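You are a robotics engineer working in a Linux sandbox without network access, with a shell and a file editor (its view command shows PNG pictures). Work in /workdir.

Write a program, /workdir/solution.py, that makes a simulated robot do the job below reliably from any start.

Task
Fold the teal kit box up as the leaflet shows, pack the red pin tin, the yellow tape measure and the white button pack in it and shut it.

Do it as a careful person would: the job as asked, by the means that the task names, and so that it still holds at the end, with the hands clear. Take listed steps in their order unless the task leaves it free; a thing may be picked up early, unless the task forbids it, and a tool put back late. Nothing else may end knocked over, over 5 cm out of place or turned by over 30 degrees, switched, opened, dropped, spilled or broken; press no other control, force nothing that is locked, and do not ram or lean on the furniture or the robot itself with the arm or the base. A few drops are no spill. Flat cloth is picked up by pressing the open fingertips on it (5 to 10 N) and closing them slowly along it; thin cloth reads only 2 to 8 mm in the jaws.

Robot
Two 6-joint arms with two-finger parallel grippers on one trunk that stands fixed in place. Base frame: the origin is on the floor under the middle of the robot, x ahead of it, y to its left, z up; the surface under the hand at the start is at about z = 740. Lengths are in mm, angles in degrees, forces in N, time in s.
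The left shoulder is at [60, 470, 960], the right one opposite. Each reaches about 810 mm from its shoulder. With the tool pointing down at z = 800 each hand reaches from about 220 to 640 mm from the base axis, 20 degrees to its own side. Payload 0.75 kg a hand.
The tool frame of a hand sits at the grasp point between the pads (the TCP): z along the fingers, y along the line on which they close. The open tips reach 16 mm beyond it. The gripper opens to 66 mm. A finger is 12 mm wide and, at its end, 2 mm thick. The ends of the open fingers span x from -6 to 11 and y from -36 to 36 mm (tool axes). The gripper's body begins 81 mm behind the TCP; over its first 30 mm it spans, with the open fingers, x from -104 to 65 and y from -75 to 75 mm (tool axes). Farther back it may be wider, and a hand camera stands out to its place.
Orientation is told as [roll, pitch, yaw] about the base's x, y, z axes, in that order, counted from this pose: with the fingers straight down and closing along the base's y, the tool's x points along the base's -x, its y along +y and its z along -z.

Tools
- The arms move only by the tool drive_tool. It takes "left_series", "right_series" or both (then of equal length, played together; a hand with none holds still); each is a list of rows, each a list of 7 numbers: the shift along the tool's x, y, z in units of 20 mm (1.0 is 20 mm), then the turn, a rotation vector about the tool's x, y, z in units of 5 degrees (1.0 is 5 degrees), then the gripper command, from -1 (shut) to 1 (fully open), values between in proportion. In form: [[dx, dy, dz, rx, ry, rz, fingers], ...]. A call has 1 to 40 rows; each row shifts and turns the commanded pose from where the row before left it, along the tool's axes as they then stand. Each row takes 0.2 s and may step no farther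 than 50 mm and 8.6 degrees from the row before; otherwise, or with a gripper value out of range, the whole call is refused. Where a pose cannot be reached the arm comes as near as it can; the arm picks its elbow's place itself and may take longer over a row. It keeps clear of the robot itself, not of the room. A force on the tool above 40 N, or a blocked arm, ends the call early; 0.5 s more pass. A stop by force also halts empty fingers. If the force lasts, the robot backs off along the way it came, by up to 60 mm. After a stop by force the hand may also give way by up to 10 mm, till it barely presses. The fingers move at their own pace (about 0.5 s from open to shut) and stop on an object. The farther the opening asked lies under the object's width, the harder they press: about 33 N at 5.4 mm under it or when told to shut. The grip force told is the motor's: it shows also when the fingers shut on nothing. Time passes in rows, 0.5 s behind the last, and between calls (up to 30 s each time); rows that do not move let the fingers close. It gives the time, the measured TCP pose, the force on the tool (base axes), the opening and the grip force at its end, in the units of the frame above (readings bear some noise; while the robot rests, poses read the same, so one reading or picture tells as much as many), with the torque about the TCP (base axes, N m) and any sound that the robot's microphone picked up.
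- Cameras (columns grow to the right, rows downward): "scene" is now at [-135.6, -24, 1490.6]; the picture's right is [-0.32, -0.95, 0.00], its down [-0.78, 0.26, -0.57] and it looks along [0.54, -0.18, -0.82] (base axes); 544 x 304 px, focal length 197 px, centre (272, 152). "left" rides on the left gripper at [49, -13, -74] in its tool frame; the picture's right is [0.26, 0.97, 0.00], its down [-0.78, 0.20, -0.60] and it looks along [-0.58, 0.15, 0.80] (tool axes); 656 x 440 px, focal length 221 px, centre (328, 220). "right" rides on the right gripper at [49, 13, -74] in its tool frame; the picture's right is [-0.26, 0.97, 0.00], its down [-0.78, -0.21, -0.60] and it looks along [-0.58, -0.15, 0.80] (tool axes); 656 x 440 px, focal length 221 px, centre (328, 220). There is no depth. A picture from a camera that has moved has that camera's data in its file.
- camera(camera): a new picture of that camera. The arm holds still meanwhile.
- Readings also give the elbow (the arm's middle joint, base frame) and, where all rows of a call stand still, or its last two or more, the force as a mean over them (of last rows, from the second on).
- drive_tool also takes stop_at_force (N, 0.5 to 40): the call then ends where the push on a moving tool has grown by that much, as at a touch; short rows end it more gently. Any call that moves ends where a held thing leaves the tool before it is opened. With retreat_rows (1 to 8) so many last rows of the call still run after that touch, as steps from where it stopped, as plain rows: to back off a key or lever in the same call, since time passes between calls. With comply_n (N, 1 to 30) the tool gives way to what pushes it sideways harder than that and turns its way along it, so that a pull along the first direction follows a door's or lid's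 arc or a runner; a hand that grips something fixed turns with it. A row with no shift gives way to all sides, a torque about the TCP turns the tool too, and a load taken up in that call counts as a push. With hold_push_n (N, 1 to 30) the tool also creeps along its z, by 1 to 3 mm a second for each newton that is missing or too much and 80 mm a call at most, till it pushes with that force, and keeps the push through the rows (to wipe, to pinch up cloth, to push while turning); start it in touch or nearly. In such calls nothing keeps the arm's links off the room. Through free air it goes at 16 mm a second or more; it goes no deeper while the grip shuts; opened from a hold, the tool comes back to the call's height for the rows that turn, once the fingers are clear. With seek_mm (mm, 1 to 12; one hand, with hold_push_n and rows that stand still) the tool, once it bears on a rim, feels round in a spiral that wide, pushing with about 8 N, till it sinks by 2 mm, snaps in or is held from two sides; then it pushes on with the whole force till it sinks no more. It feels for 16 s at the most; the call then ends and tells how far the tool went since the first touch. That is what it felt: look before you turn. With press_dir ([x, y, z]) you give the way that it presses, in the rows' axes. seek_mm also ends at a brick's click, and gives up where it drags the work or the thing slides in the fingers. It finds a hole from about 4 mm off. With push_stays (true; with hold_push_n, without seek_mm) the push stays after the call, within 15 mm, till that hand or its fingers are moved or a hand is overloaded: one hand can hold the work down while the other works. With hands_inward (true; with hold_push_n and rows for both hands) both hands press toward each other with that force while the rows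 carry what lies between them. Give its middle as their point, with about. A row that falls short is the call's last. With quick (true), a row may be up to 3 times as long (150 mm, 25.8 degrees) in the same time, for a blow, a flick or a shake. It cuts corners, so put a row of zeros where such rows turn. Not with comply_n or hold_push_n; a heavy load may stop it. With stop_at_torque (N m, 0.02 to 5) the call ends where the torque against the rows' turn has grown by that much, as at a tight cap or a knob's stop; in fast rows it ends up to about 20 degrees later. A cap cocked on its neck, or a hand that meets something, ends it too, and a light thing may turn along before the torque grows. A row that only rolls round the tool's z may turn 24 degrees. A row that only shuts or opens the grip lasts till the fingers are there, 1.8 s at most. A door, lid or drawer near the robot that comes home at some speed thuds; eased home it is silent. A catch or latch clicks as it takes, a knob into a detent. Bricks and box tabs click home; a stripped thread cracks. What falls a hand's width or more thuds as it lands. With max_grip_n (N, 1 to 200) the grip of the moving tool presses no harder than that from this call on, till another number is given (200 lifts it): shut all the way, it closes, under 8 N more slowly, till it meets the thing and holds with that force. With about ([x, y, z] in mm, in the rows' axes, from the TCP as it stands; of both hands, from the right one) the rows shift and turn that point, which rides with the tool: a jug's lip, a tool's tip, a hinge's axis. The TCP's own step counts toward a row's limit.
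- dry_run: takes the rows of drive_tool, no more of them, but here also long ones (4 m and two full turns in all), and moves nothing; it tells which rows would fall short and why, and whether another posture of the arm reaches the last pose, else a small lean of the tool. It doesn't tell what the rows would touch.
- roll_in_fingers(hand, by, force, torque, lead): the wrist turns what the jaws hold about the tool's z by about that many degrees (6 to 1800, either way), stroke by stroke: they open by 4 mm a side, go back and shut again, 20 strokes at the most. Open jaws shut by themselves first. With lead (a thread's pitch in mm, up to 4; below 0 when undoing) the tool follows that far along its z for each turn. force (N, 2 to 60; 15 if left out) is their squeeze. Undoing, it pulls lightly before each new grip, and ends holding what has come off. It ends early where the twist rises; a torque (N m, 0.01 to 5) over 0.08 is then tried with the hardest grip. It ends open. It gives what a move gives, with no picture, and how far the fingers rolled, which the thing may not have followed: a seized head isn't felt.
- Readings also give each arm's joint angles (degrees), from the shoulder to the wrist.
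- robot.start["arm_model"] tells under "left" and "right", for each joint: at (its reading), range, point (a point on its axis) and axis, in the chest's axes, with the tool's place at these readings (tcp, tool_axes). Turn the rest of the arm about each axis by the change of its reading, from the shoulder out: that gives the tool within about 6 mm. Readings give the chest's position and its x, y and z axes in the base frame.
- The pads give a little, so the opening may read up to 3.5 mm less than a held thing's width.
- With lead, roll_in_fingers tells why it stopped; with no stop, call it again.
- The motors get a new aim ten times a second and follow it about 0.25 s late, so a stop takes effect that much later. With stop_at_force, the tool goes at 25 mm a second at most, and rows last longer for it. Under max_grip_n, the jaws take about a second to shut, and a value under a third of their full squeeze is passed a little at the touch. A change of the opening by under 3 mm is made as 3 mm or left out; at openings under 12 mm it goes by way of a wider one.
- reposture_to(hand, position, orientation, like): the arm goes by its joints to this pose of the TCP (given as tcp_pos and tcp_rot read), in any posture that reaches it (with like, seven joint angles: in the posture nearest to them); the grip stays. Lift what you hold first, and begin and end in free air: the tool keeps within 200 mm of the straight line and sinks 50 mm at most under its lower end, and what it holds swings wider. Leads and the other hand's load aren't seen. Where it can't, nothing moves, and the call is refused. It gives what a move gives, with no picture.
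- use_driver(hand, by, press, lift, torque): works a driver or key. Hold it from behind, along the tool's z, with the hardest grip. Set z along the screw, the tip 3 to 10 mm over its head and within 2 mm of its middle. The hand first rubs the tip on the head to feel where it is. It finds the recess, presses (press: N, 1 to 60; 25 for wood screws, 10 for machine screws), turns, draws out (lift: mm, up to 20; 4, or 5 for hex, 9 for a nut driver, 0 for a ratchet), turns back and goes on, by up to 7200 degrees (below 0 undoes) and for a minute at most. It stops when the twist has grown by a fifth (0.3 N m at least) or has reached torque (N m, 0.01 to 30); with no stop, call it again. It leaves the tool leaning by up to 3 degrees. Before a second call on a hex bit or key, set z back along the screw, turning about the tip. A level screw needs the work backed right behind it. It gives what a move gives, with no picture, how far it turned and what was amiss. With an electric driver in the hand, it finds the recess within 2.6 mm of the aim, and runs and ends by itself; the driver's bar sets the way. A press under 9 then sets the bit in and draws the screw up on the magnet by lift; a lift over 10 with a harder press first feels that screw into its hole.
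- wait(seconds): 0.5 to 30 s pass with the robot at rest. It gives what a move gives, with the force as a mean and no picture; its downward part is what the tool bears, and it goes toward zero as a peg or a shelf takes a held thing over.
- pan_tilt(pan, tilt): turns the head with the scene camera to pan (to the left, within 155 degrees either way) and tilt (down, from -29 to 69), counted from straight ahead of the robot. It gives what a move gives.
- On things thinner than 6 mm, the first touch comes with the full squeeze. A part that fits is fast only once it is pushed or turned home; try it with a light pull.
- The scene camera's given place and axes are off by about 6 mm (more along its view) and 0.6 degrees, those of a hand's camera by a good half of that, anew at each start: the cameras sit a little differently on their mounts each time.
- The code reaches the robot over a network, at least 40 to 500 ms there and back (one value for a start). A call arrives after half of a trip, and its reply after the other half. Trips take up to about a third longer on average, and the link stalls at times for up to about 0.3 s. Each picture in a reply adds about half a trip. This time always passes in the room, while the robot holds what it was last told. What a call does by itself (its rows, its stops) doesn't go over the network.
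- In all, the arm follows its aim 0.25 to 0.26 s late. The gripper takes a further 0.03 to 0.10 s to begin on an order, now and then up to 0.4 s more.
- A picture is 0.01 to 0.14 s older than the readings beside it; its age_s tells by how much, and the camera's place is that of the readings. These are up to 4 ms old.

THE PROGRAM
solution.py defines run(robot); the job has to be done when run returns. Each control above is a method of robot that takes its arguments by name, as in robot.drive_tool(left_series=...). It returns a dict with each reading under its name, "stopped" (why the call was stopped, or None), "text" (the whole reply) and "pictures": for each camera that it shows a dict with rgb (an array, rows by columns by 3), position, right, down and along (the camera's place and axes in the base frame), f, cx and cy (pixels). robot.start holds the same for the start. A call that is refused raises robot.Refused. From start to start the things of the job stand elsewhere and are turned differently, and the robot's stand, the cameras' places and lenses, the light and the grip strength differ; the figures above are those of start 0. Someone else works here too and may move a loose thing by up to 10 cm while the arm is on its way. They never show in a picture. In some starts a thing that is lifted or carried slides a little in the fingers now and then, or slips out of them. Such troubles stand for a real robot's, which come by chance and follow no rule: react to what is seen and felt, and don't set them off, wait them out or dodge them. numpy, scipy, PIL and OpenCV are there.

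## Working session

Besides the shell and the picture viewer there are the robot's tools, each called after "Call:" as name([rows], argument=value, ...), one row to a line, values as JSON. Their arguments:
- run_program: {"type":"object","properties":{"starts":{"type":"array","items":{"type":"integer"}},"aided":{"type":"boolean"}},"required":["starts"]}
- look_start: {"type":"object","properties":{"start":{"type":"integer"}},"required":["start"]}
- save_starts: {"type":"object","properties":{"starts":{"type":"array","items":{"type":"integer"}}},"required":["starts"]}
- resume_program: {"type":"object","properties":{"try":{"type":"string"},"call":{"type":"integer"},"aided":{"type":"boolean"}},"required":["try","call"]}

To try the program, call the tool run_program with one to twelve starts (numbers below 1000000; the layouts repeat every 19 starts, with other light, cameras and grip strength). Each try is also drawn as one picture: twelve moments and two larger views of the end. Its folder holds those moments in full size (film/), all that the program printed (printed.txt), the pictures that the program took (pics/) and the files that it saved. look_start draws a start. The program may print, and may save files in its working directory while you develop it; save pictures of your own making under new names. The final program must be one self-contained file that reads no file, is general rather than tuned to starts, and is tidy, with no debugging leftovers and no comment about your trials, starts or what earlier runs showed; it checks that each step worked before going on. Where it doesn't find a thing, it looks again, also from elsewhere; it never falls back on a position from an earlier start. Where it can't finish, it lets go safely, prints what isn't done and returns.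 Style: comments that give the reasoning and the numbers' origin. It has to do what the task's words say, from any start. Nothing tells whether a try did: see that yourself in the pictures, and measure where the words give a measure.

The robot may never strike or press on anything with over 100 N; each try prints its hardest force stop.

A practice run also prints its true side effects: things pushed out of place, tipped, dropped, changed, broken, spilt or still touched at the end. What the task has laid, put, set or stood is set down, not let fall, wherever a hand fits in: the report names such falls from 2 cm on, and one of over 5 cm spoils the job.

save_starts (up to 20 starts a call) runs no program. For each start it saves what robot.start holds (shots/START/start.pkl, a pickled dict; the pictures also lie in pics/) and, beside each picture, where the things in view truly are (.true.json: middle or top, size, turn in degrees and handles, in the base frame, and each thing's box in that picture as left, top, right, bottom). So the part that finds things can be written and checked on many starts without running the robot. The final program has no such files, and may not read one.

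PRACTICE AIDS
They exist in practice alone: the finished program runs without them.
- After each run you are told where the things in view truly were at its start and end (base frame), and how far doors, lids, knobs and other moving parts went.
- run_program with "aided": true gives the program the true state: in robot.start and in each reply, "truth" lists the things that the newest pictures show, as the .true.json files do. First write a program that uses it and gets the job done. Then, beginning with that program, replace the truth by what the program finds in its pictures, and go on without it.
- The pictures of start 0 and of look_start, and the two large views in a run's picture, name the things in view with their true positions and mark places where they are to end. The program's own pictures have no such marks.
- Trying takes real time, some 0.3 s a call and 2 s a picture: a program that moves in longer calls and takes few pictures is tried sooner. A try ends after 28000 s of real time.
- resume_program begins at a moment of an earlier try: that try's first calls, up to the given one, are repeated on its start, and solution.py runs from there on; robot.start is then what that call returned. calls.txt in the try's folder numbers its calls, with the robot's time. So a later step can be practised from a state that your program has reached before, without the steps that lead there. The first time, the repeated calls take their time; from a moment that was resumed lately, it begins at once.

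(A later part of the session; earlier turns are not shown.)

Call:
run_program(starts=[38,58,67,49], aided=true)

```text
start 38: the program ran to its end; ended at 875 s after 464 calls; force stops 1, the hardest at 40 N; side effects: kit box is still touched; kit box front is still touched; kit box inner is still touched; picture: runs/062_start38/film.png
truly, at the start (base frame, mm): teal kit box middle [278.0, 157.0, 741.0], turned 0.0 degrees; red pin tin middle [386.0, -134.0, 759.0], turned -176.0 degrees; teal kit box inside top [278.0, 159.0, 743.0], turned 0.0 degrees; yellow tape measure middle [388.0, -224.0, 758.0], turned 161.0 degrees; white button pack middle [389.0, -314.0, 759.0], turned 177.0 degrees; notions board middle [388.0, -224.0, 744.0], turned -179.0 degrees; teal kit box front wall middle [278.0, 55.0, 741.0], turned to -0.0 degrees (shut 90.0, open 0.0); teal kit box wall top middle [278.0, 26.0, 741.0], turned to -0.0 degrees (shut 90.0, open 0.0); teal kit box inner wall middle [278.0, -3.0, 741.0], turned to -0.0 degrees (shut 90.0, open 0.0); teal kit box right front ear middle [392.0, 55.0, 741.0], turned to -0.0 degrees (shut 90.0, open 0.0); teal kit box left front ear middle [163.0, 54.0, 741.0], turned to -0.0 degrees (shut 90.0, open 0.0); teal kit box right side middle [392.0, 157.0, 741.0], turned to 0.0 degrees (shut 90.0, open 0.0); teal kit box left side middle [163.0, 157.0, 741.0], turned to 0.0 degrees (shut 90.0, open 0.0); teal kit box back wall middle [278.0, 259.0, 741.0], turned to -0.0 degrees (shut 90.0, open 0.0); box leaflet middle [583.0, 127.0, 873.0], turned -91.0 degrees; teal kit box right back ear middle [392.0, 259.0, 741.0], turned to 0.0 degrees (shut 90.0, open 0.0)
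truly, at the end (base frame, mm): teal kit box middle [313.0, 133.0, 742.0], turned -6.0 degrees; red pin tin middle [386.0, -134.0, 759.0], turned -176.0 degrees; teal kit box inside top [313.0, 135.0, 743.0], turned -6.0 degrees; yellow tape measure middle [388.0, -224.0, 758.0], turned 161.0 degrees; white button pack middle [389.0, -314.0, 759.0], turned 177.0 degrees; teal kit box inner wall middle [306.0, 68.0, 793.0], turned to 9.9 degrees (shut 90.0, open 0.0); teal kit box wall top middle [303.0, 40.0, 789.0], turned to 98.0 degrees (shut 90.0, open 0.0); teal kit box front wall middle [303.0, 47.0, 765.0], turned to 65.4 degrees (shut 90.0, open 0.0); teal kit box back wall middle [324.0, 235.0, 741.0], turned to 0.2 degrees (shut 90.0, open 0.0); teal kit box left back ear middle [261.0, 211.0, 767.0], turned to 93.3 degrees (shut 90.0, open 0.0); teal kit box right front ear middle [371.0, 69.0, 768.0], turned to 120.8 degrees (shut 90.0, open 0.0); teal kit box right back ear middle [382.0, 198.0, 768.0], turned to 92.7 degrees (shut 90.0, open 0.0); teal kit box left front ear middle [244.0, 80.0, 767.0], turned to 115.3 degrees (shut 90.0, open 0.0); teal kit box left side middle [225.0, 143.0, 767.0], turned to 90.1 degrees (shut 90.0, open 0.0); teal kit box right side middle [402.0, 124.0, 767.0], turned to 88.0 degrees (shut 90.0, open 0.0); teal kit box lid middle [335.0, 332.0, 742.0], turned to -0.0 degrees (shut 90.0, open 0.0)
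truly, parts that move: teal kit box front wall turns from 90 (shut) to 0 (open) degrees: -0 at the start, -0.2 to 77.5 on the way, 65.4 at the end; teal kit box wall top turns from 90 (shut) to 0 (open) degrees: -0 at the start, -0 to 118 on the way, 98 at the end; teal kit box inner wall turns from 90 (shut) to 0 (open) degrees: -0 at the start, -0.1 to 14.7 on the way, 9.9 at the end; teal kit box right front ear turns from 90 (shut) to 0 (open) degrees: -0 at the start, -19.8 to 163.8 on the way, 120.8 at the end; teal kit box left front ear turns from 90 (shut) to 0 (open) degrees: -0 at the start, -77.5 to 168.6 on the way, 115.3 at the end; teal kit box right side turns from 90 (shut) to 0 (open) degrees: 0 at the start, 0 to 145.4 on the way, 88 at the end; teal kit box left side turns from 90 (shut) to 0 (open) degrees: 0 at the start, 0 to 160.8 on the way, 90.1 at the end; teal kit box back wall turns from 90 (shut) to 0 (open) degrees: -0 at the start, -1 to 2.8 on the way, 0.2 at the end
failed in locking the front wall RuntimeError('time cap') t 873 wall 2907

start 58: the program ran to its end; ended at 880 s after 391 calls; force stops 1, the hardest at 45 N; side effects: kit box is still touched; kit box inner is still touched; picture: runs/062_start58/film.png
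truly, at the start (base frame, mm): teal kit box middle [302.0, 161.0, 741.0], turned 16.0 degrees; red pin tin middle [383.0, -234.0, 759.0], turned -62.0 degrees; teal kit box inside top [301.0, 163.0, 743.0], turned 16.0 degrees; yellow tape measure middle [465.0, -196.0, 758.0], turned -85.0 degrees; white button pack middle [546.0, -157.0, 759.0], turned -69.0 degrees; teal kit box inner wall middle [346.0, 8.0, 741.0], turned to -0.0 degrees (shut 90.0, open 0.0); notions board middle [465.0, -196.0, 744.0], turned -65.0 degrees; teal kit box wall top middle [338.0, 35.0, 741.0], turned to -0.0 degrees (shut 90.0, open 0.0); teal kit box left front ear middle [220.0, 31.0, 741.0], turned to -0.0 degrees (shut 90.0, open 0.0); teal kit box front wall middle [330.0, 63.0, 741.0], turned to -0.0 degrees (shut 90.0, open 0.0); teal kit box left side middle [192.0, 130.0, 741.0], turned to 0.0 degrees (shut 90.0, open 0.0); teal kit box back wall middle [274.0, 260.0, 741.0], turned to -0.0 degrees (shut 90.0, open 0.0); teal kit box left back ear middle [164.0, 228.0, 741.0], turned to 0.0 degrees (shut 90.0, open 0.0); teal kit box right side middle [412.0, 193.0, 741.0], turned to 0.0 degrees (shut 90.0, open 0.0); teal kit box right front ear middle [440.0, 94.0, 741.0], turned to -0.0 degrees (shut 90.0, open 0.0); box leaflet middle [563.0, 160.0, 873.0], turned -91.0 degrees
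truly, at the end (base frame, mm): teal kit box middle [349.0, 141.0, 741.0], turned 7.0 degrees; red pin tin middle [383.0, -234.0, 759.0], turned -62.0 degrees; teal kit box inside top [349.0, 143.0, 743.0], turned 7.0 degrees; yellow tape measure middle [465.0, -196.0, 758.0], turned -85.0 degrees; teal kit box inner wall middle [360.0, 58.0, 788.0], turned to -0.3 degrees (shut 90.0, open 0.0); teal kit box wall top middle [363.0, 32.0, 778.0], turned to 115.1 degrees (shut 90.0, open 0.0); teal kit box front wall middle [361.0, 47.0, 759.0], turned to 43.5 degrees (shut 90.0, open 0.0); teal kit box back wall middle [337.0, 243.0, 742.0], turned to 0.1 degrees (shut 90.0, open 0.0); teal kit box left back ear middle [279.0, 204.0, 769.0], turned to 95.6 degrees (shut 90.0, open 0.0); teal kit box right back ear middle [402.0, 220.0, 768.0], turned to 93.0 degrees (shut 90.0, open 0.0); teal kit box right front ear middle [418.0, 79.0, 768.0], turned to 96.0 degrees (shut 90.0, open 0.0); teal kit box left front ear middle [297.0, 65.0, 769.0], turned to 98.3 degrees (shut 90.0, open 0.0); teal kit box left side middle [259.0, 130.0, 767.0], turned to 86.6 degrees (shut 90.0, open 0.0); teal kit box right side middle [439.0, 152.0, 767.0], turned to 87.6 degrees (shut 90.0, open 0.0); teal kit box lid middle [325.0, 339.0, 742.0], turned to -0.1 degrees (shut 90.0, open 0.0); teal kit box left lid wing middle [221.0, 329.0, 742.0], turned to 0.4 degrees (shut 90.0, open 0.0)
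truly, parts that move: teal kit box inner wall turns from 90 (shut) to 0 (open) degrees: -0 at the start, -0.3 to 13.3 on the way, -0.3 at the end; teal kit box wall top turns from 90 (shut) to 0 (open) degrees: -0 at the start, -0 to 115.1 on the way, 115.1 at the end; teal kit box left front ear turns from 90 (shut) to 0 (open) degrees: -0 at the start, -76.5 to 168.6 on the way, 98.3 at the end; teal kit box front wall turns from 90 (shut) to 0 (open) degrees: -0 at the start, -1 to 50.7 on the way, 43.5 at the end; teal kit box left side turns from 90 (shut) to 0 (open) degrees: 0 at the start, 0 to 160.5 on the way, 86.6 at the end; teal kit box back wall turns from 90 (shut) to 0 (open) degrees: -0 at the start, -0.9 to 1.4 on the way, 0.1 at the end; teal kit box left back ear turns from 90 (shut) to 0 (open) degrees: 0 at the start, -76.5 to 172 on the way, 95.6 at the end; teal kit box right side turns from 90 (shut) to 0 (open) degrees: 0 at the start, 0 to 145 on the way, 87.6 at the end
failed in locking the front wall RuntimeError('time cap') t 878 wall 2903

start 67: the program ran to its end; ended at 830 s after 453 calls; force stops 1, the hardest at 47 N; side effects: kit box is still touched; kit box roll is still touched; picture: runs/062_start67/film.png
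truly, at the start (base frame, mm): teal kit box middle [273.0, 165.0, 741.0], turned -20.0 degrees; red pin tin middle [479.0, -141.0, 759.0], turned 123.0 degrees; teal kit box inside top [273.0, 167.0, 743.0], turned -20.0 degrees; yellow tape measure middle [402.0, -186.0, 758.0], turned 100.0 degrees; white button pack middle [324.0, -232.0, 759.0], turned 116.0 degrees; teal kit box right side middle [380.0, 125.0, 741.0], turned to 0.0 degrees (shut 90.0, open 0.0); box leaflet middle [577.0, 161.0, 873.0], turned -89.0 degrees; teal kit box right back ear middle [416.0, 220.0, 741.0], turned to 0.0 degrees (shut 90.0, open 0.0); teal kit box right front ear middle [344.0, 29.0, 741.0], turned to -0.0 degrees (shut 90.0, open 0.0); teal kit box back wall middle [308.0, 261.0, 741.0], turned to -0.0 degrees (shut 90.0, open 0.0); teal kit box front wall middle [237.0, 69.0, 741.0], turned to -0.0 degrees (shut 90.0, open 0.0); teal kit box right lid wing middle [441.0, 318.0, 741.0], turned to 0.0 degrees (shut 90.0, open 0.0); teal kit box wall top middle [227.0, 42.0, 741.0], turned to -0.0 degrees (shut 90.0, open 0.0); teal kit box lid middle [342.0, 352.0, 741.0], turned to 0.0 degrees (shut 90.0, open 0.0); teal kit box inner wall middle [217.0, 15.0, 741.0], turned to -0.0 degrees (shut 90.0, open 0.0); teal kit box left side middle [165.0, 205.0, 741.0], turned to -0.0 degrees (shut 90.0, open 0.0)
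truly, at the end (base frame, mm): teal kit box middle [339.0, 118.0, 741.0], turned 5.0 degrees; red pin tin middle [479.0, -141.0, 759.0], turned 123.0 degrees; teal kit box inside top [339.0, 120.0, 743.0], turned 5.0 degrees; yellow tape measure middle [402.0, -186.0, 758.0], turned 100.0 degrees; white button pack middle [324.0, -233.0, 759.0], turned 117.0 degrees; teal kit box inner wall middle [346.0, 27.0, 803.0], turned to 7.0 degrees (shut 90.0, open 0.0); teal kit box wall top middle [347.0, 9.0, 782.0], turned to 77.4 degrees (shut 90.0, open 0.0); teal kit box back wall middle [331.0, 220.0, 741.0], turned to 0.0 degrees (shut 90.0, open 0.0); teal kit box front wall middle [346.0, 24.0, 760.0], turned to 46.9 degrees (shut 90.0, open 0.0); teal kit box left back ear middle [271.0, 185.0, 769.0], turned to 92.1 degrees (shut 90.0, open 0.0); teal kit box right back ear middle [396.0, 195.0, 770.0], turned to 91.0 degrees (shut 90.0, open 0.0); teal kit box right front ear middle [407.0, 49.0, 770.0], turned to 87.7 degrees (shut 90.0, open 0.0); teal kit box left front ear middle [283.0, 39.0, 769.0], turned to 88.2 degrees (shut 90.0, open 0.0); teal kit box left side middle [248.0, 111.0, 767.0], turned to 86.2 degrees (shut 90.0, open 0.0); teal kit box right side middle [430.0, 125.0, 767.0], turned to 83.2 degrees (shut 90.0, open 0.0); teal kit box lid middle [323.0, 317.0, 741.0], turned to -0.0 degrees (shut 90.0, open 0.0)
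truly, parts that move: teal kit box right side turns from 90 (shut) to 0 (open) degrees: 0 at the start, 0 to 143.4 on the way, 83.2 at the end; teal kit box right back ear turns from 90 (shut) to 0 (open) degrees: 0 at the start, -7.3 to 172 on the way, 91 at the end; teal kit box right front ear turns from 90 (shut) to 0 (open) degrees: -0 at the start, -13.6 to 163.5 on the way, 87.7 at the end; teal kit box back wall turns from 90 (shut) to 0 (open) degrees: -0 at the start, -0.9 to 1.2 on the way, 0 at the end; teal kit box front wall turns from 90 (shut) to 0 (open) degrees: -0 at the start, -0.1 to 80 on the way, 46.9 at the end; teal kit box right lid wing turns from 90 (shut) to 0 (open) degrees: 0 at the start, 0 to 0.4 on the way, 0.3 at the end; teal kit box wall top turns from 90 (shut) to 0 (open) degrees: -0 at the start, -0 to 112.4 on the way, 77.4 at the end; teal kit box lid turns from 90 (shut) to 0 (open) degrees: 0 at the start, -0.1 to 0.6 on the way, -0 at the end
failed in locking the front wall RuntimeError('time cap') t 829 wall 2904

start 49: the program ran to its end; ended at 849 s after 410 calls; force stops 0; side effects: none; picture: runs/062_start49/film.png
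truly, at the start (base frame, mm): teal kit box middle [454.0, 84.0, 741.0], turned 8.0 degrees; red pin tin middle [412.0, -199.0, 759.0], turned -107.0 degrees; teal kit box inside top [453.0, 86.0, 743.0], turned 8.0 degrees; yellow tape measure middle [497.0, -230.0, 758.0], turned -130.0 degrees; white button pack middle [581.0, -262.0, 759.0], turned -114.0 degrees; notions board middle [497.0, -230.0, 744.0], turned -110.0 degrees; teal kit box inner wall middle [475.0, -74.0, 741.0], turned to -0.0 degrees (shut 90.0, open 0.0); teal kit box left side middle [340.0, 69.0, 741.0], turned to 0.0 degrees (shut 90.0, open 0.0); teal kit box wall top middle [471.0, -46.0, 741.0], turned to -0.0 degrees (shut 90.0, open 0.0); teal kit box left front ear middle [354.0, -33.0, 741.0], turned to -0.0 degrees (shut 90.0, open 0.0); teal kit box left back ear middle [327.0, 170.0, 741.0], turned to 0.0 degrees (shut 90.0, open 0.0); teal kit box front wall middle [467.0, -17.0, 741.0], turned to -0.0 degrees (shut 90.0, open 0.0); teal kit box back wall middle [440.0, 185.0, 741.0], turned to -0.0 degrees (shut 90.0, open 0.0); teal kit box right front ear middle [581.0, -2.0, 741.0], turned to -0.0 degrees (shut 90.0, open 0.0); teal kit box left lid wing middle [324.0, 271.0, 741.0], turned to 0.0 degrees (shut 90.0, open 0.0); teal kit box lid middle [427.0, 281.0, 741.0], turned to 0.0 degrees (shut 90.0, open 0.0)
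truly, at the end (base frame, mm): teal kit box middle [388.0, 56.0, 742.0], turned -4.0 degrees; red pin tin middle [412.0, -199.0, 759.0], turned -107.0 degrees; teal kit box inside top [389.0, 58.0, 743.0], turned -4.0 degrees; yellow tape measure middle [497.0, -230.0, 758.0], turned -130.0 degrees; white button pack middle [581.0, -262.0, 759.0], turned -114.0 degrees; teal kit box right lid wing middle [508.0, 250.0, 743.0], turned to 3.1 degrees (shut 90.0, open 0.0); teal kit box lid middle [404.0, 255.0, 741.0], turned to 0.0 degrees (shut 90.0, open 0.0); teal kit box right back ear middle [455.0, 122.0, 767.0], turned to 94.3 degrees (shut 90.0, open 0.0); teal kit box lid flap middle [411.0, 347.0, 742.0], turned to 0.2 degrees (shut 90.0, open 0.0); teal kit box back wall middle [396.0, 158.0, 742.0], turned to -0.0 degrees (shut 90.0, open 0.0); teal kit box right side middle [477.0, 49.0, 767.0], turned to 89.2 degrees (shut 90.0, open 0.0); teal kit box left back ear middle [334.0, 132.0, 766.0], turned to 94.4 degrees (shut 90.0, open 0.0); teal kit box left lid wing middle [300.0, 266.0, 742.0], turned to 0.3 degrees (shut 90.0, open 0.0); box leaflet middle [732.0, 119.0, 873.0], turned -89.0 degrees; teal kit box right front ear middle [443.0, -22.0, 767.0], turned to 89.6 degrees (shut 90.0, open 0.0); teal kit box left side middle [300.0, 63.0, 767.0], turned to 91.5 degrees (shut 90.0, open 0.0)
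truly, parts that move: teal kit box inner wall turns from 90 (shut) to 0 (open) degrees: -0 at the start, -0.1 to 109.6 on the way, 90.2 at the end; teal kit box left side turns from 90 (shut) to 0 (open) degrees: 0 at the start, 0 to 160.9 on the way, 91.5 at the end; teal kit box wall top turns from 90 (shut) to 0 (open) degrees: -0 at the start, -0.1 to 110.2 on the way, 89 at the end; teal kit box left front ear turns from 90 (shut) to 0 (open) degrees: -0 at the start, -78 to 172 on the way, 89.6 at the end; teal kit box left back ear turns from 90 (shut) to 0 (open) degrees: 0 at the start, -78 to 172 on the way, 94.4 at the end; teal kit box front wall turns from 90 (shut) to 0 (open) degrees: -0 at the start, -0.5 to 90.5 on the way, 89.4 at the end; teal kit box back wall turns from 90 (shut) to 0 (open) degrees: -0 at the start, -1 to 2.3 on the way, -0 at the end; teal kit box right front ear turns from 90 (shut) to 0 (open) degrees: -0 at the start, -20.3 to 161.3 on the way, 89.6 at the end
failed in folding the far wing RuntimeError('time cap') t 848 wall 2900
```

```bash
cd /workdir/runs; ls -la --time-style=full-iso 062_start38 | head -30; for s in 38 58 67 49; do echo == $s; grep -c . 062_start$s/log.txt; grep 'CHECKP' 062_start$s/log.txt | cut -c1-45 | tr '\n' ';'; echo; done
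```

```text
total 2932
drwxr-xr-x   4 agent agent    4096 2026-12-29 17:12:44.281809570 +0000 .
drwxr-xr-x 141 agent agent    4096 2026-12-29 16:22:38.333944564 +0000 ..
-rw-r--r--   1 agent agent   10030 1970-01-01 00:00:00.000000000 +0000 calls.txt
-rw-r--r--   1 agent agent   77481 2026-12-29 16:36:01.888117237 +0000 ck_1.pkl
-rw-r--r--   1 agent agent  124358 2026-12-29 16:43:57.923019279 +0000 ck_2.pkl
-rw-r--r--   1 agent agent  144941 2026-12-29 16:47:16.818978778 +0000 ck_3.pkl
-rw-r--r--   1 agent agent  169787 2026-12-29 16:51:46.497815076 +0000 ck_4.pkl
-rw-r--r--   1 agent agent  193227 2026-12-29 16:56:04.667181208 +0000 ck_5.pkl
-rw-r--r--   1 agent agent  211986 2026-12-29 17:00:00.146074968 +0000 ck_6.pkl
-rw-r--r--   1 agent agent   35150 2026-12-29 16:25:42.556566099 +0000 ck_survey.pkl
drwxr-xr-x   2 agent agent    4096 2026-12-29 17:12:44.237809572 +0000 film
-rw-r--r--   1 agent agent 1271096 1970-01-01 00:00:00.000000000 +0000 film.png
-rw-r--r--   1 agent agent   36988 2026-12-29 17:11:02.673814133 +0000 log.txt
drwxr-xr-x   2 agent agent   12288 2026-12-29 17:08:01.830364621 +0000 pics
-rw-r--r--   1 agent agent  516074 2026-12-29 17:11:02.685814132 +0000 pics.pkl
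-rw-r--r--   1 agent agent      74 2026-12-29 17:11:02.685814132 +0000 printed.txt
-rw-r--r--   1 agent agent  152833 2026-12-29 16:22:34.649746196 +0000 solution.py
== 38
553
CHECKPOINT survey call 27 t 66.3 x=278 y=157;CHECKPOINT 1 call 119 t 227.5 x=316 y=194 yaw;CHECKPOINT 2 call 198 t 373.4 x=399 y=316 yaw;CHECKPOINT 3 call 234 t 439.2 x=335 y=161 Ff=;CHECKPOINT 4 call 276 t 519.3 x=304 y=220 yaw;CHECKPOINT 5 call 316 t 601.8 x=339 y=221 yaw;CHECKPOINT 6 call 350 t 674.3 x=350 y=120 yaw;
== 58
473
CHECKPOINT survey call 27 t 75.8 x=302 y=161 ;CHECKPOINT 1 call 113 t 259.6 x=289 y=172 yaw;CHECKPOINT 2 call 207 t 467.3 x=376 y=377 yaw;CHECKPOINT 3 call 246 t 556.9 x=295 y=180 yaw;CHECKPOINT 4 call 269 t 604.5 x=296 y=181 yaw;CHECKPOINT 5 call 311 t 710.5 x=341 y=117 yaw;CHECKPOINT 6 call 334 t 763.0 x=342 y=116 yaw;
== 67
538
CHECKPOINT survey call 27 t 64.7 x=273 y=165 ;CHECKPOINT 1 call 140 t 264.9 x=312 y=301 yaw;CHECKPOINT 2 call 202 t 384.7 x=385 y=370 yaw;CHECKPOINT 3 call 239 t 458.2 x=292 y=178 yaw;CHECKPOINT 4 call 264 t 497.8 x=292 y=178 yaw;CHECKPOINT 5 call 299 t 573.0 x=346 y=117 yaw;CHECKPOINT 6 call 322 t 610.6 x=346 y=117 yaw;
== 49
491
CHECKPOINT survey call 25 t 56.5 x=454 y=84 y;CHECKPOINT 1 call 110 t 225.6 x=388 y=90 yaw=;CHECKPOINT 2 call 160 t 354.5 x=413 y=91 yaw=;CHECKPOINT 3 call 198 t 432.1 x=401 y=74 yaw=;CHECKPOINT 4 call 224 t 479.1 x=402 y=75 yaw=;CHECKPOINT 5 call 246 t 521.4 x=403 y=77 yaw=;CHECKPOINT 6 call 267 t 564.8 x=404 y=76 yaw=;CHECKPOINT 7 call 379 t 790.0 x=405 y=71 yaw=;
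```

```bash
cd /workdir; ls runs | tail -8; cat dev/ov 2>/dev/null || cat ov; wc -l dev/src/*.py; ls runs/062_start38
```

```text
059_start66
059_start67
060_start41
061_start41
062_start38
062_start49
062_start58
062_start67
#!/bin/bash
# ov RUN_start [from-regex] [lines] [width]: overview up to first traceback
f=$(ls -d /workdir/runs/$1* | tail -1)/log.txt
sed 's/  */ /g; s/\[ /[/g; s/ \]/]/g' $f | awk "/${2:-SURVEY}/{f=1} f" | awk '/^Traceback/{if(!ENVIRON["ALL"]) exit} {print}' | grep -vE "^ [0-9]+ |^\[|^>best_placing|^ File" | sed -E 's/\[[-0-9. ]*\] \[[-0-9. ]*\] x=/x=/; s/\[[-0-9. ]*\] x=/x=/; s/\.[0-9]( |$)/\1/g; s/ cpu.*//; s/\.\]/]/; s/\. / /g' | awk '/^ margin/{m=m" "$3; n=$2; next} {if(m!=""){printf "(%s%s) ", n, m; m=""}; if($0~/^[<>]/) printf "%s ", $0; else print}' | head -${3:-60} | cut -c1-${4:-260}
   254 dev/src/a_core.py
   349 dev/src/b_vision.py
   134 dev/src/b_watch.py
   141 dev/src/b_x_things.py
   253 dev/src/c_motion.py
   278 dev/src/d_room.py
   205 dev/src/e_place.py
   223 dev/src/f_stroke.py
   335 dev/src/g_tray.py
   183 dev/src/h_lid.py
   174 dev/src/i_pack.py
   102 dev/src/j_job.py
  2631 total
calls.txt
ck_1.pkl
ck_2.pkl
ck_3.pkl
ck_4.pkl
ck_5.pkl
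ck_6.pkl
ck_survey.pkl
film
film.png
log.txt
pics
pics.pkl
printed.txt
solution.py
```

```bash
cd /workdir/dev; cat src/g_tray.py
```

```text
# ---------------------------------------------------------------------------------------------
# The ears and the front wall: one hand holds the floor down while the other folds.
# ---------------------------------------------------------------------------------------------
# How far an ear is bent, and the angle at which it then has to rest. The front wall pushes its ears the rest of the way.
# The back wall cannot: by then the sides are locked upright, and it would jam under an ear that stuck out.
EAR_BEND, EAR_REST = {'front': 155.0, 'back': 168.0}, {'front': 62.0, 'back': 80.0}
# The slope of the hand that goes under the front flap; at a lesser one its rail would meet the things on the board.
WEDGE, FLATTEST = 48.0, 33.0
# The top of the front wall is bent so far beforehand; a little further, the flap would meet the hand that holds the wall.
TOP_BEND = 118.0
# From this sum of its three creases on, the front wall is rolled over and its tabs are on the floor; home, it is 270.
FRONT, ROLLED = ('front', 'top', 'inner'), 250.0
LOCKED = ('far', 'near', *FRONT, 'far front ear', 'near front ear')
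# If the tabs miss their slots, the rolled wall either sticks on the floor or springs open again.
STUCK, SPRUNG = dict(zip(FRONT, (90, 72, 106))), dict(zip(FRONT, (51, 59, 46)))


def holding(box, hand, v, elevation, push, spin=0):
    """A hand that comes along the blank from its own side and presses on the middle line of the floor."""
    return touching(box.at(0, v, CARD), aim(box['yaw'] - 90 * SIDE[hand], elevation, spin), box.R @ push)


def ear_bend(name):
    return EAR_BEND[name.split()[1]]


def ear_start(box, name):
    """An angle that lies well behind an ear. One that is still unfolded may have been bent back, which is hard to see."""
    return min(box[name], 75) - 15 if box[name] > 30 else min(box[name], -10) - 17


def ear_hands(name):
    """The hand that pushes an ear, and the one that holds the floor."""
    return HANDS if 'back' in name else HANDS[::-1]


def ear_poses(box, name, angles, elevations):
    """The open hand straddles an ear's end, and the tip of its outer finger takes the ear round. It pushes
    low down and far out: a push at the rim would fold the side, on which the ear hangs, instead.
    The hand may start steeper than it goes on, which keeps its rail over the deck."""
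    panel, lever, poses = PANELS[name], 47.0, []
    s, t = np.sign(panel.outline[0])
    for angle in angles:
        bent = box.but({name: angle, panel.parent: np.interp(angle, [30, 90], [box[panel.parent], 87])})
        R = aim(box['yaw'] - 90 * t + s * t * np.interp(angle, [60, 135, 168], [0, 35, 44]), np.interp(angle, [-15, 25], elevations))
        finger, upper = R[:, 1] * np.sign(R[:, 1] @ box.R[:, 0] * s), R[:, 0] * np.sign(R[2, 0])
        tip = bent.at(s * np.interp(angle, [0, 60, 140], [107, 113, 102]), t * (EAR_CREASE + lever), 0, name) - 4.7 * upper
        opening = np.interp(angle, [-10, 20, 90], [58, 39, 16])
        push = bent.inward(name) * crease_moment(name, box[name], angle) / lever - Z * np.interp(angle, [60, 100], [0, 2])
        poses.append(Pose(tip - finger * opening / 2, R, opening, push))
    return poses


def ear_step(name):
    def step(box):
        pusher, holder = ear_hands(name)
        # Planned for upright sides, also while they still lie flat.
        box = box.but({side: max(box[side], 80) for side in ('far', 'near')})
        points = raised(box, [name, PANELS[name].parent])
        start = ear_start(box, name)
        for elevations in ((55, 55), (63, 63), (80, 55), (80, 63)):
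            poses = ear_poses(box, name, (start, *np.maximum(start, (5, 25, 60)), 100, ear_bend(name)), elevations)
            holds = [holding(box, holder, 45 * SIDE[holder], steep, -17 * Z) for steep in (50, 62)]
            # Once the front wall stands, the right hand holds the box down by that.
            for hold in holds if box['front'] < 60 else [on_ridge(box, (0, -21))]:
                yield Way((elevations, hold), {pusher: [poses[0].free(65), *poses], holder: [hold.free(70), hold]},
                          min(clearance(poses, points), clearance([hold], raised(box))) + 6)
    return step


def front_angle(box):
    return sum(box[name] for name in FRONT)


def on_flap(box, elevation, finger, tip, opening, push):
    """The right hand comes along the blank and closes in its direction. The tip of its upper finger (1) or
    of its lower one (-1) is at a point."""
    R = aim(box['yaw'] + 90, elevation, -90)
    half = R[:, 1] * np.sign(R[:, 1] @ box.R[:, 1]) * finger * opening / 2
    return Pose(tip - half, R, opening, push, np.cross(half, push))


def bent_front(box, front, top, inner):
    return box.but(front=front, top=top, inner=inner)


def front_view(box):
    """Where the right hand waits and looks while it works on the front."""
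    return Pose(box.at(0, -175, 125), aim(box['yaw'] + 90, 58, -90), FULL_OPENING)


def floor_hold(box):
    """The left hand holding the floor down. It leans toward the front, against the push that the other hand gives."""
    return holding(box, 'left', 60, 44, vec(0, -1.5, -18))


def with_ears(box):
    """The box as it will be once its sides and ears are folded."""
    return box.but({side: max(box[side], 80) for side in ('far', 'near')}).but({ear: max(box[ear], 70) for ear in EARS})


def wall_hold(box):
    """The left hand reaching through between the ears, and holding the front wall flat on the table."""
    return holding(box, 'left', -102, 46, vec(0, -1.5, -20))


def wedge_pose(box):
    """The lower fingertip of the right hand under the rim of the front flap, as that lies while the front wall is flat."""
    rim = box.but(front=0).at(0, INNER_END, 0, 'inner')
    tip = rim + 12 * box.R[:, 1] + Z * (max(rim[2] - 16, TABLE + 2.5) - rim[2])
    return on_flap(box, WEDGE, -1, tip, 36, 0 * Z)


def raising_pose(box, front, top, force):
    """The lower fingertip pushing on the inner wall. Of the creases that are free, the one farthest away gives."""
    bent = bent_front(box, front, top, box['inner'] + 2 * force)
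    return on_flap(box, WEDGE, -1, bent.at(0, INNER_END + 13, 0, 'inner'), 36, force * bent.inward('inner'))


def creasing_pose(box, top, force):
    """The shut right hand pushing the flap over, beside the left hand's fingers."""
    bent = bent_front(box, 0, top, box['inner'] + 2 * force)
    return touching(bent.at(-36, INNER_CREASE - 27, 0, 'inner'), aim(box['yaw'] + 90, 42, -90), force * bent.inward('inner'), Z)


def crease_step(box):
    box = with_ears(box)
    floor, wall, wedge = floor_hold(box), wall_hold(box), wedge_pose(box)
    right = [front_view(box), wedge.shifted(-26 * Y), raising_pose(box, 0, 66, 3), creasing_pose(box, TOP_BEND, 4)]
    for elevation in (80, 65):
        for side, s in (('far', 1), ('near', -1)):
            pinch = Pose(box.at(s * (HALF_WIDTH + 28), 0, CARD / 2, side), aim(box['yaw'] - 90, elevation), 28)
            way = Way(pinch, {'left': [pinch.free(70), floor, wall], 'right': right},
                      min(clearance([pinch], raised(box, [side])), clearance([floor], raised(box))) + 6)
            way.poses['left'].append(pinch)
            yield way


def rolling_pose(box, front, top, inner, radius, push, lean):
    """The upper fingertip on the inner wall, so many mm from its crease, and the lower one on the front wall. The fingers'
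    faces part by 6 degrees each, so the hand goes beyond the upright to lay the lower one flat on the wall."""
    bent, V = bent_front(box, front, top, inner), box.R[:, 1]
    tip, wall = bent.at(0, INNER_CREASE - radius, 0, 'inner'), bent.inward('front')
    across = tip - bent.at(0, -HALF_DEPTH - 36, 0, 'front')
    elevation = np.clip(angle_of(across @ V, across[2]), FLATTEST, 95)
    opening = across @ wall / ((sin(elevation) * V + cos(elevation) * Z) @ wall)
    pose = on_flap(box, elevation, 1, tip, np.clip(opening, 9, FULL_OPENING), box.R @ vec(0, *push))
    # A lean to the side saves reach when the hand is steep; when it is flat, it would straighten the wrist.
    return pose.but(R=pose.R @ rot(Y, -lean * np.interp(elevation, [50, 90], [0, 1])))


def standing_pose(box, front, force):
    """The lower finger under the top of the front wall; the flap passes between the open jaws."""
    bent, elevation = box.but(front=front), np.interp(front, [25, 85], [46, FLATTEST])
    corner, slope = bent.at(0, TOP_CREASE, 0, 'front'), max(front, elevation)
    tip = corner + box.R @ vec(0, cos(slope), -sin(slope)) * min(12, (corner[2] - TABLE - 2) / sin(slope))
    return on_flap(box, elevation, -1, tip, FULL_OPENING, force * bent.inward('front'))


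def rolling_poses(box, lean):
    """The jaws roll the top and the inner wall over the ears. The front wall has to stand first: an inner wall that
    came down on the ears before would drag them inward and then jam on them. For the same reason the flap is let up
    once, after it has pushed the ears level. In the end the upper tip is at the wall's very rim, since the tabs rub
    hard on the floor before they reach their slots."""
    bend = box['top'] + box['inner']
    rolling = [rolling_pose(box, front, top, inner, radius, (2, -down), lean) for front, top, inner, radius, down in (
        (86, 58, 2, 27, 0.3), (88, 70, 3, 31, 1), (89, 82, 4, 34, 2), (90, 90, 7, 36, 4), (88, 68, 3, 35, 0), (89, 84, 5, 37, 2),
        (90, 90, 16, 38, 6), (90, 86, 36, 39, 6), (90, 86, 52, 40, 5), (90, 88, 62, 43, 6), (90, 90, 65, 46, 7))
        if top + inner > bend + 3 or inner > 50]
    standing = [standing_pose(box, front, 2.6) for front in np.linspace(box['front'], 88, 5)]
    return [standing[0].free().shifted(-75 * standing[0].R[:, 2]), standing[0].free(), *standing[1:], *rolling]


def roll_step(box):
    box = with_ears(box)
    if box['top'] + box['inner'] < 45:
        box = bent_front(box, 10, 55, 0)
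    hold, points = floor_hold(box), raised(bent_front(box, 90, 90, 90), [*FRONT, *EARS])
    for lean in (0, 8, 16, 22):
        poses = rolling_poses(box, lean)
        yield Way(lean, {'left': [hold.free(70), hold], 'right': [front_view(box), poses[1], *poses[5:-3], poses[-1]]},
                  min(clearance([hold], raised(box)), clearance(poses[-1:], points)) + 6)


def on_ridge(box, push):
    """The right hand lying on the top of the front wall, which a fingertip would slip off."""
    R = aim(box['yaw'] + 90, FLATTEST)
    return Pose(box.at(0, -72, WALL + CARD + 0.5) + 14 * R[:, 2] + 10.4 * R[:, 0] * np.sign(R[2, 0]), R, 0, box.R @ vec(0, *push))


class Tray(Folder):
    @guarded
    def push_ear(self, name, elevations, hold):
        body, box, (pusher, holder) = self.body, self.box, ear_hands(name)
        poses = ear_poses(box, name, np.linspace(ear_start(box, name), ear_bend(name), 25), elevations)
        self.press(holder, hold.placed(box.placing))
        body.fly(pusher, poses[0].free(65), poses[0], step=12, within=2)
        self.expect({name: 91}, moved=10)
        self.distrust([PANELS[name].parent], 9)
        body.follow(pusher, poses[1:] + poses[-1:] * 2, every=4, limit=(12, 10))
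        # The way back stays low, so that the finger does not lift the ear and tip the side.
        low = self.arms[pusher].goal.p[2]
        back = [pose.free(low - pose.p[2]) for pose in ear_poses(box, name, np.linspace(ear_bend(name), 60, 6), elevations)]
        body.move(pusher, *back, back[-1].free(30), step=10)
        body.fly(pusher, back[-1].free(85))
        self.let_go(holder)
        self.observe(pusher, holder)
        if self.sure and self.box[name] > 80:
            self.settle({name: 91})

    def fold_ear(self, name, later):
        for _ in range(4):
            self.push_ear(name, *self.get_ready(ear_step(name), later))
            if self.box[name] > EAR_REST[name.split()[1]]:
                return
        if self.box[name] < 55:
            raise Failed(f'the {name} does not stay folded')

    def get_under_front(self, pinch):
        """The flat flap offers no hold. So the left hand tips the blank up by a side, and the right puts a finger under it."""
        body, box, V = self.body, self.box, self.box.R[:, 1]
        wedge, pinch = wedge_pose(box), pinch.placed(box.placing)
        body.fly('right', wedge.shifted(-34 * V).free(30), wedge.shifted(-26 * V), within=2)
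        if box.at(0, INNER_END, 0, 'inner')[2] > TABLE + 16:
            body.fly('right', wedge, step=8, within=2.5)
            return
        shut = pinch.but(opening=0)
        body.fly('left', pinch.free(32), pinch, step=12)
        body.play({'left': [shut] * 6}, max_grip_n=12)
        body.move('left', shut.free(42), step=10)
        body.fly('right', wedge, step=8, within=2.5)
        body.move('left', shut.free(3), pinch.free(3), pinch.free(4), pinch.free(50), step=8)

    @guarded
    def crease_front(self, pinch):
        """Breaks the front wall's crease, and bends the first crease of its top far over. Of the top's two creases, the one
        that has been bent further stays the softer. It has to be the first: a top that lags leaves the tabs too high."""
        body, box, V = self.body, self.box, self.box.R[:, 1]
        self.expect({name: box[name] for name in FRONT}, moved=15)
        self.distrust(('far', 'near'), 7)
        self.get_under_front(pinch)
        if box['front'] < 8:
            self.press('left', floor_hold(box))
            body.follow('right', [raising_pose(box, a, box['top'] + 4, 1.6) for a in np.linspace(8, 56, 6)], every=3, limit=(5, 6), step=8)
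            body.move('right', raising_pose(box, 35, box['top'], 0), raising_pose(box, 15, box['top'], 0), wedge_pose(box), step=14)
            self.let_go('left', 45)
        wall = wall_hold(box)
        body.fly('left', wall.free(70), wall.free(22), within=2)
        body.move('left', wall.free(), wall, step=4)
        body.follow('right', [raising_pose(box, 0, a, 3) for a in np.linspace(box['top'] + 8, 66, 6)], every=3, limit=(5, 6), step=7)
        back = [raising_pose(box, 0, a, 0) for a in (50, 34)]
        clear = creasing_pose(box, 36, 0).shifted(-32 * V)
        body.move('right', *back, back[-1].shifted(-30 * V), clear, clear, step=12)
        body.follow('right', [creasing_pose(box, a, 4) for a in np.linspace(50, TOP_BEND, 8)], every=2, limit=(10, 8), step=8)
        body.move('right', *[creasing_pose(box, a, 0) for a in (100, 75, 55)], creasing_pose(box, 55, 0).shifted(-25 * V), step=12)
        self.expect({'front': 9, 'top': 57}, 15)
        self.expect({'inner': 0}, 3)
        self.leave_front()

    def leave_front(self):
        self.body.fly('right', front_view(self.box))
        self.let_go('left', 70)
        self.observe(*HANDS)

    def pinch_front(self, astride):
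        """Shuts the jaws on the rolled wall, which brings the tabs over their slots. Tells whether they got so far."""
        body, arm, V = self.body, self.arms['right'], self.box.R[:, 1]
        # They shut about the outer finger, with hardly a push downward, which would only add to the tabs' friction.
        here = astride.but(p=arm.pose.p, push=2 * V - 3 * Z)
        shut = here.shifted((9 - arm.opening) / 2 * V).but(opening=0)
        body.play({'right': [here] * 3 + [here.toward(shut, share) for share in np.linspace(0.1, 1, 10)] + [shut] * 2}, max_grip_n=200)
        # A hard pinch holds the inner wall up by friction; under a light one it is drawn down. The jaws then open about
        # the inner finger, or else the tabs would spring back short of their slots.
        shut, width, arm.ahead = shut.but(p=arm.pose.p, twist=0 * Z), arm.opening, np.zeros(3)
        body.play({'right': [shut.but(push=-down * Z) for down in (3, 5, 7, 9, 9, 9, 9)]}, max_grip_n=10)
        loose = [shut.shifted(-more / 2 * V).but(opening=width + more, push=-2.5 * V - 5 * Z) for more in (0, 4, 8, 12, 12, 12)]
        body.play({'right': [pose.but(opening=before.opening) for pose, before in zip(loose, [shut] + loose)]})
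        here = arm.pose.but(opening=40)
        body.move('right', here, here.but(opening=50).free(65), step=8)
        return width < 12

    def press_ridge(self):
        """A push on the wall's top sends tabs home that stand over their slots, and lays the top level."""
        body, ridge = self.body, on_ridge(self.box, (0, 0))
        body.fly('right', ridge.free(30), ridge.free(10), within=2)
        for down in (8, 16, 23):
            body.move('right', on_ridge(self.box, (2, -down)), step=4)
        self.let_go('right')

    def tabs_home(self):
        """Both tabs click as they go home; from then on the tray is square."""
        home = self.body.heard.count('click') > 1
        if home:
            self.settle(dict.fromkeys(LOCKED, 89.5))
        return home

    @guarded
    def roll_front(self, lean):
        body, arm, V, poses = self.body, self.arms['right'], self.box.R[:, 1], rolling_poses(self.box, lean)
        self.press('left', floor_hold(self.box))
        self.distrust(('far', 'near'), 6, 12)
        if front_angle(self.box) < ROLLED:
            body.fly('right', poses[0], step=16, within=2.5)
            body.fly('right', poses[1].shifted(-14 * poses[1].R[:, 2]), step=10, within=2)
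            self.expect({'front': 48, 'inner': 15})
            self.expect({'top': 59}, 6)
            body.follow('right', poses[1:], limit=(6, 9), step=6, max_grip_n=20)
            for _ in range(3):
                if arm.pose.p[2] > poses[-1].p[2] + 1.5:
                    body.follow('right', poses[-1:] * 2, limit=(6, 12))
        else:
            beside = poses[-1].free().shifted(-9 * V)
            self.go('right', beside.free(65), within=2)
            body.move('right', beside, poses[-1].free(), step=6)
        self.expect(STUCK if self.pinch_front(poses[-1]) else SPRUNG, 12)
        self.tabs_home()
        body.fly('right', front_view(self.box))
        self.observe('right', outcomes=() if self.tabs_home() else (STUCK, SPRUNG))
        if front_angle(self.box) >= ROLLED:
            self.press_ridge()
        if not self.tabs_home():
            self.distrust(FRONT, 12)
        self.leave_front()

    def lock_front(self):
        for _ in range(6):
            if self.box['top'] + self.box['inner'] < 45:
                self.crease_front(self.get_ready(crease_step, [roll_step]))
            else:
                self.roll_front(self.get_ready(roll_step))
            if self.tabs_home():
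                return
        raise Failed('the front wall does not lock')
```

```bash
cd /workdir/dev; for s in 38 58 67 49; do echo "=== $s"; ALL=1 ./ov 062_start$s '>lock_front' 70 330; done
```

```text
=== 38
=== 58
=== 67
=== 49
```

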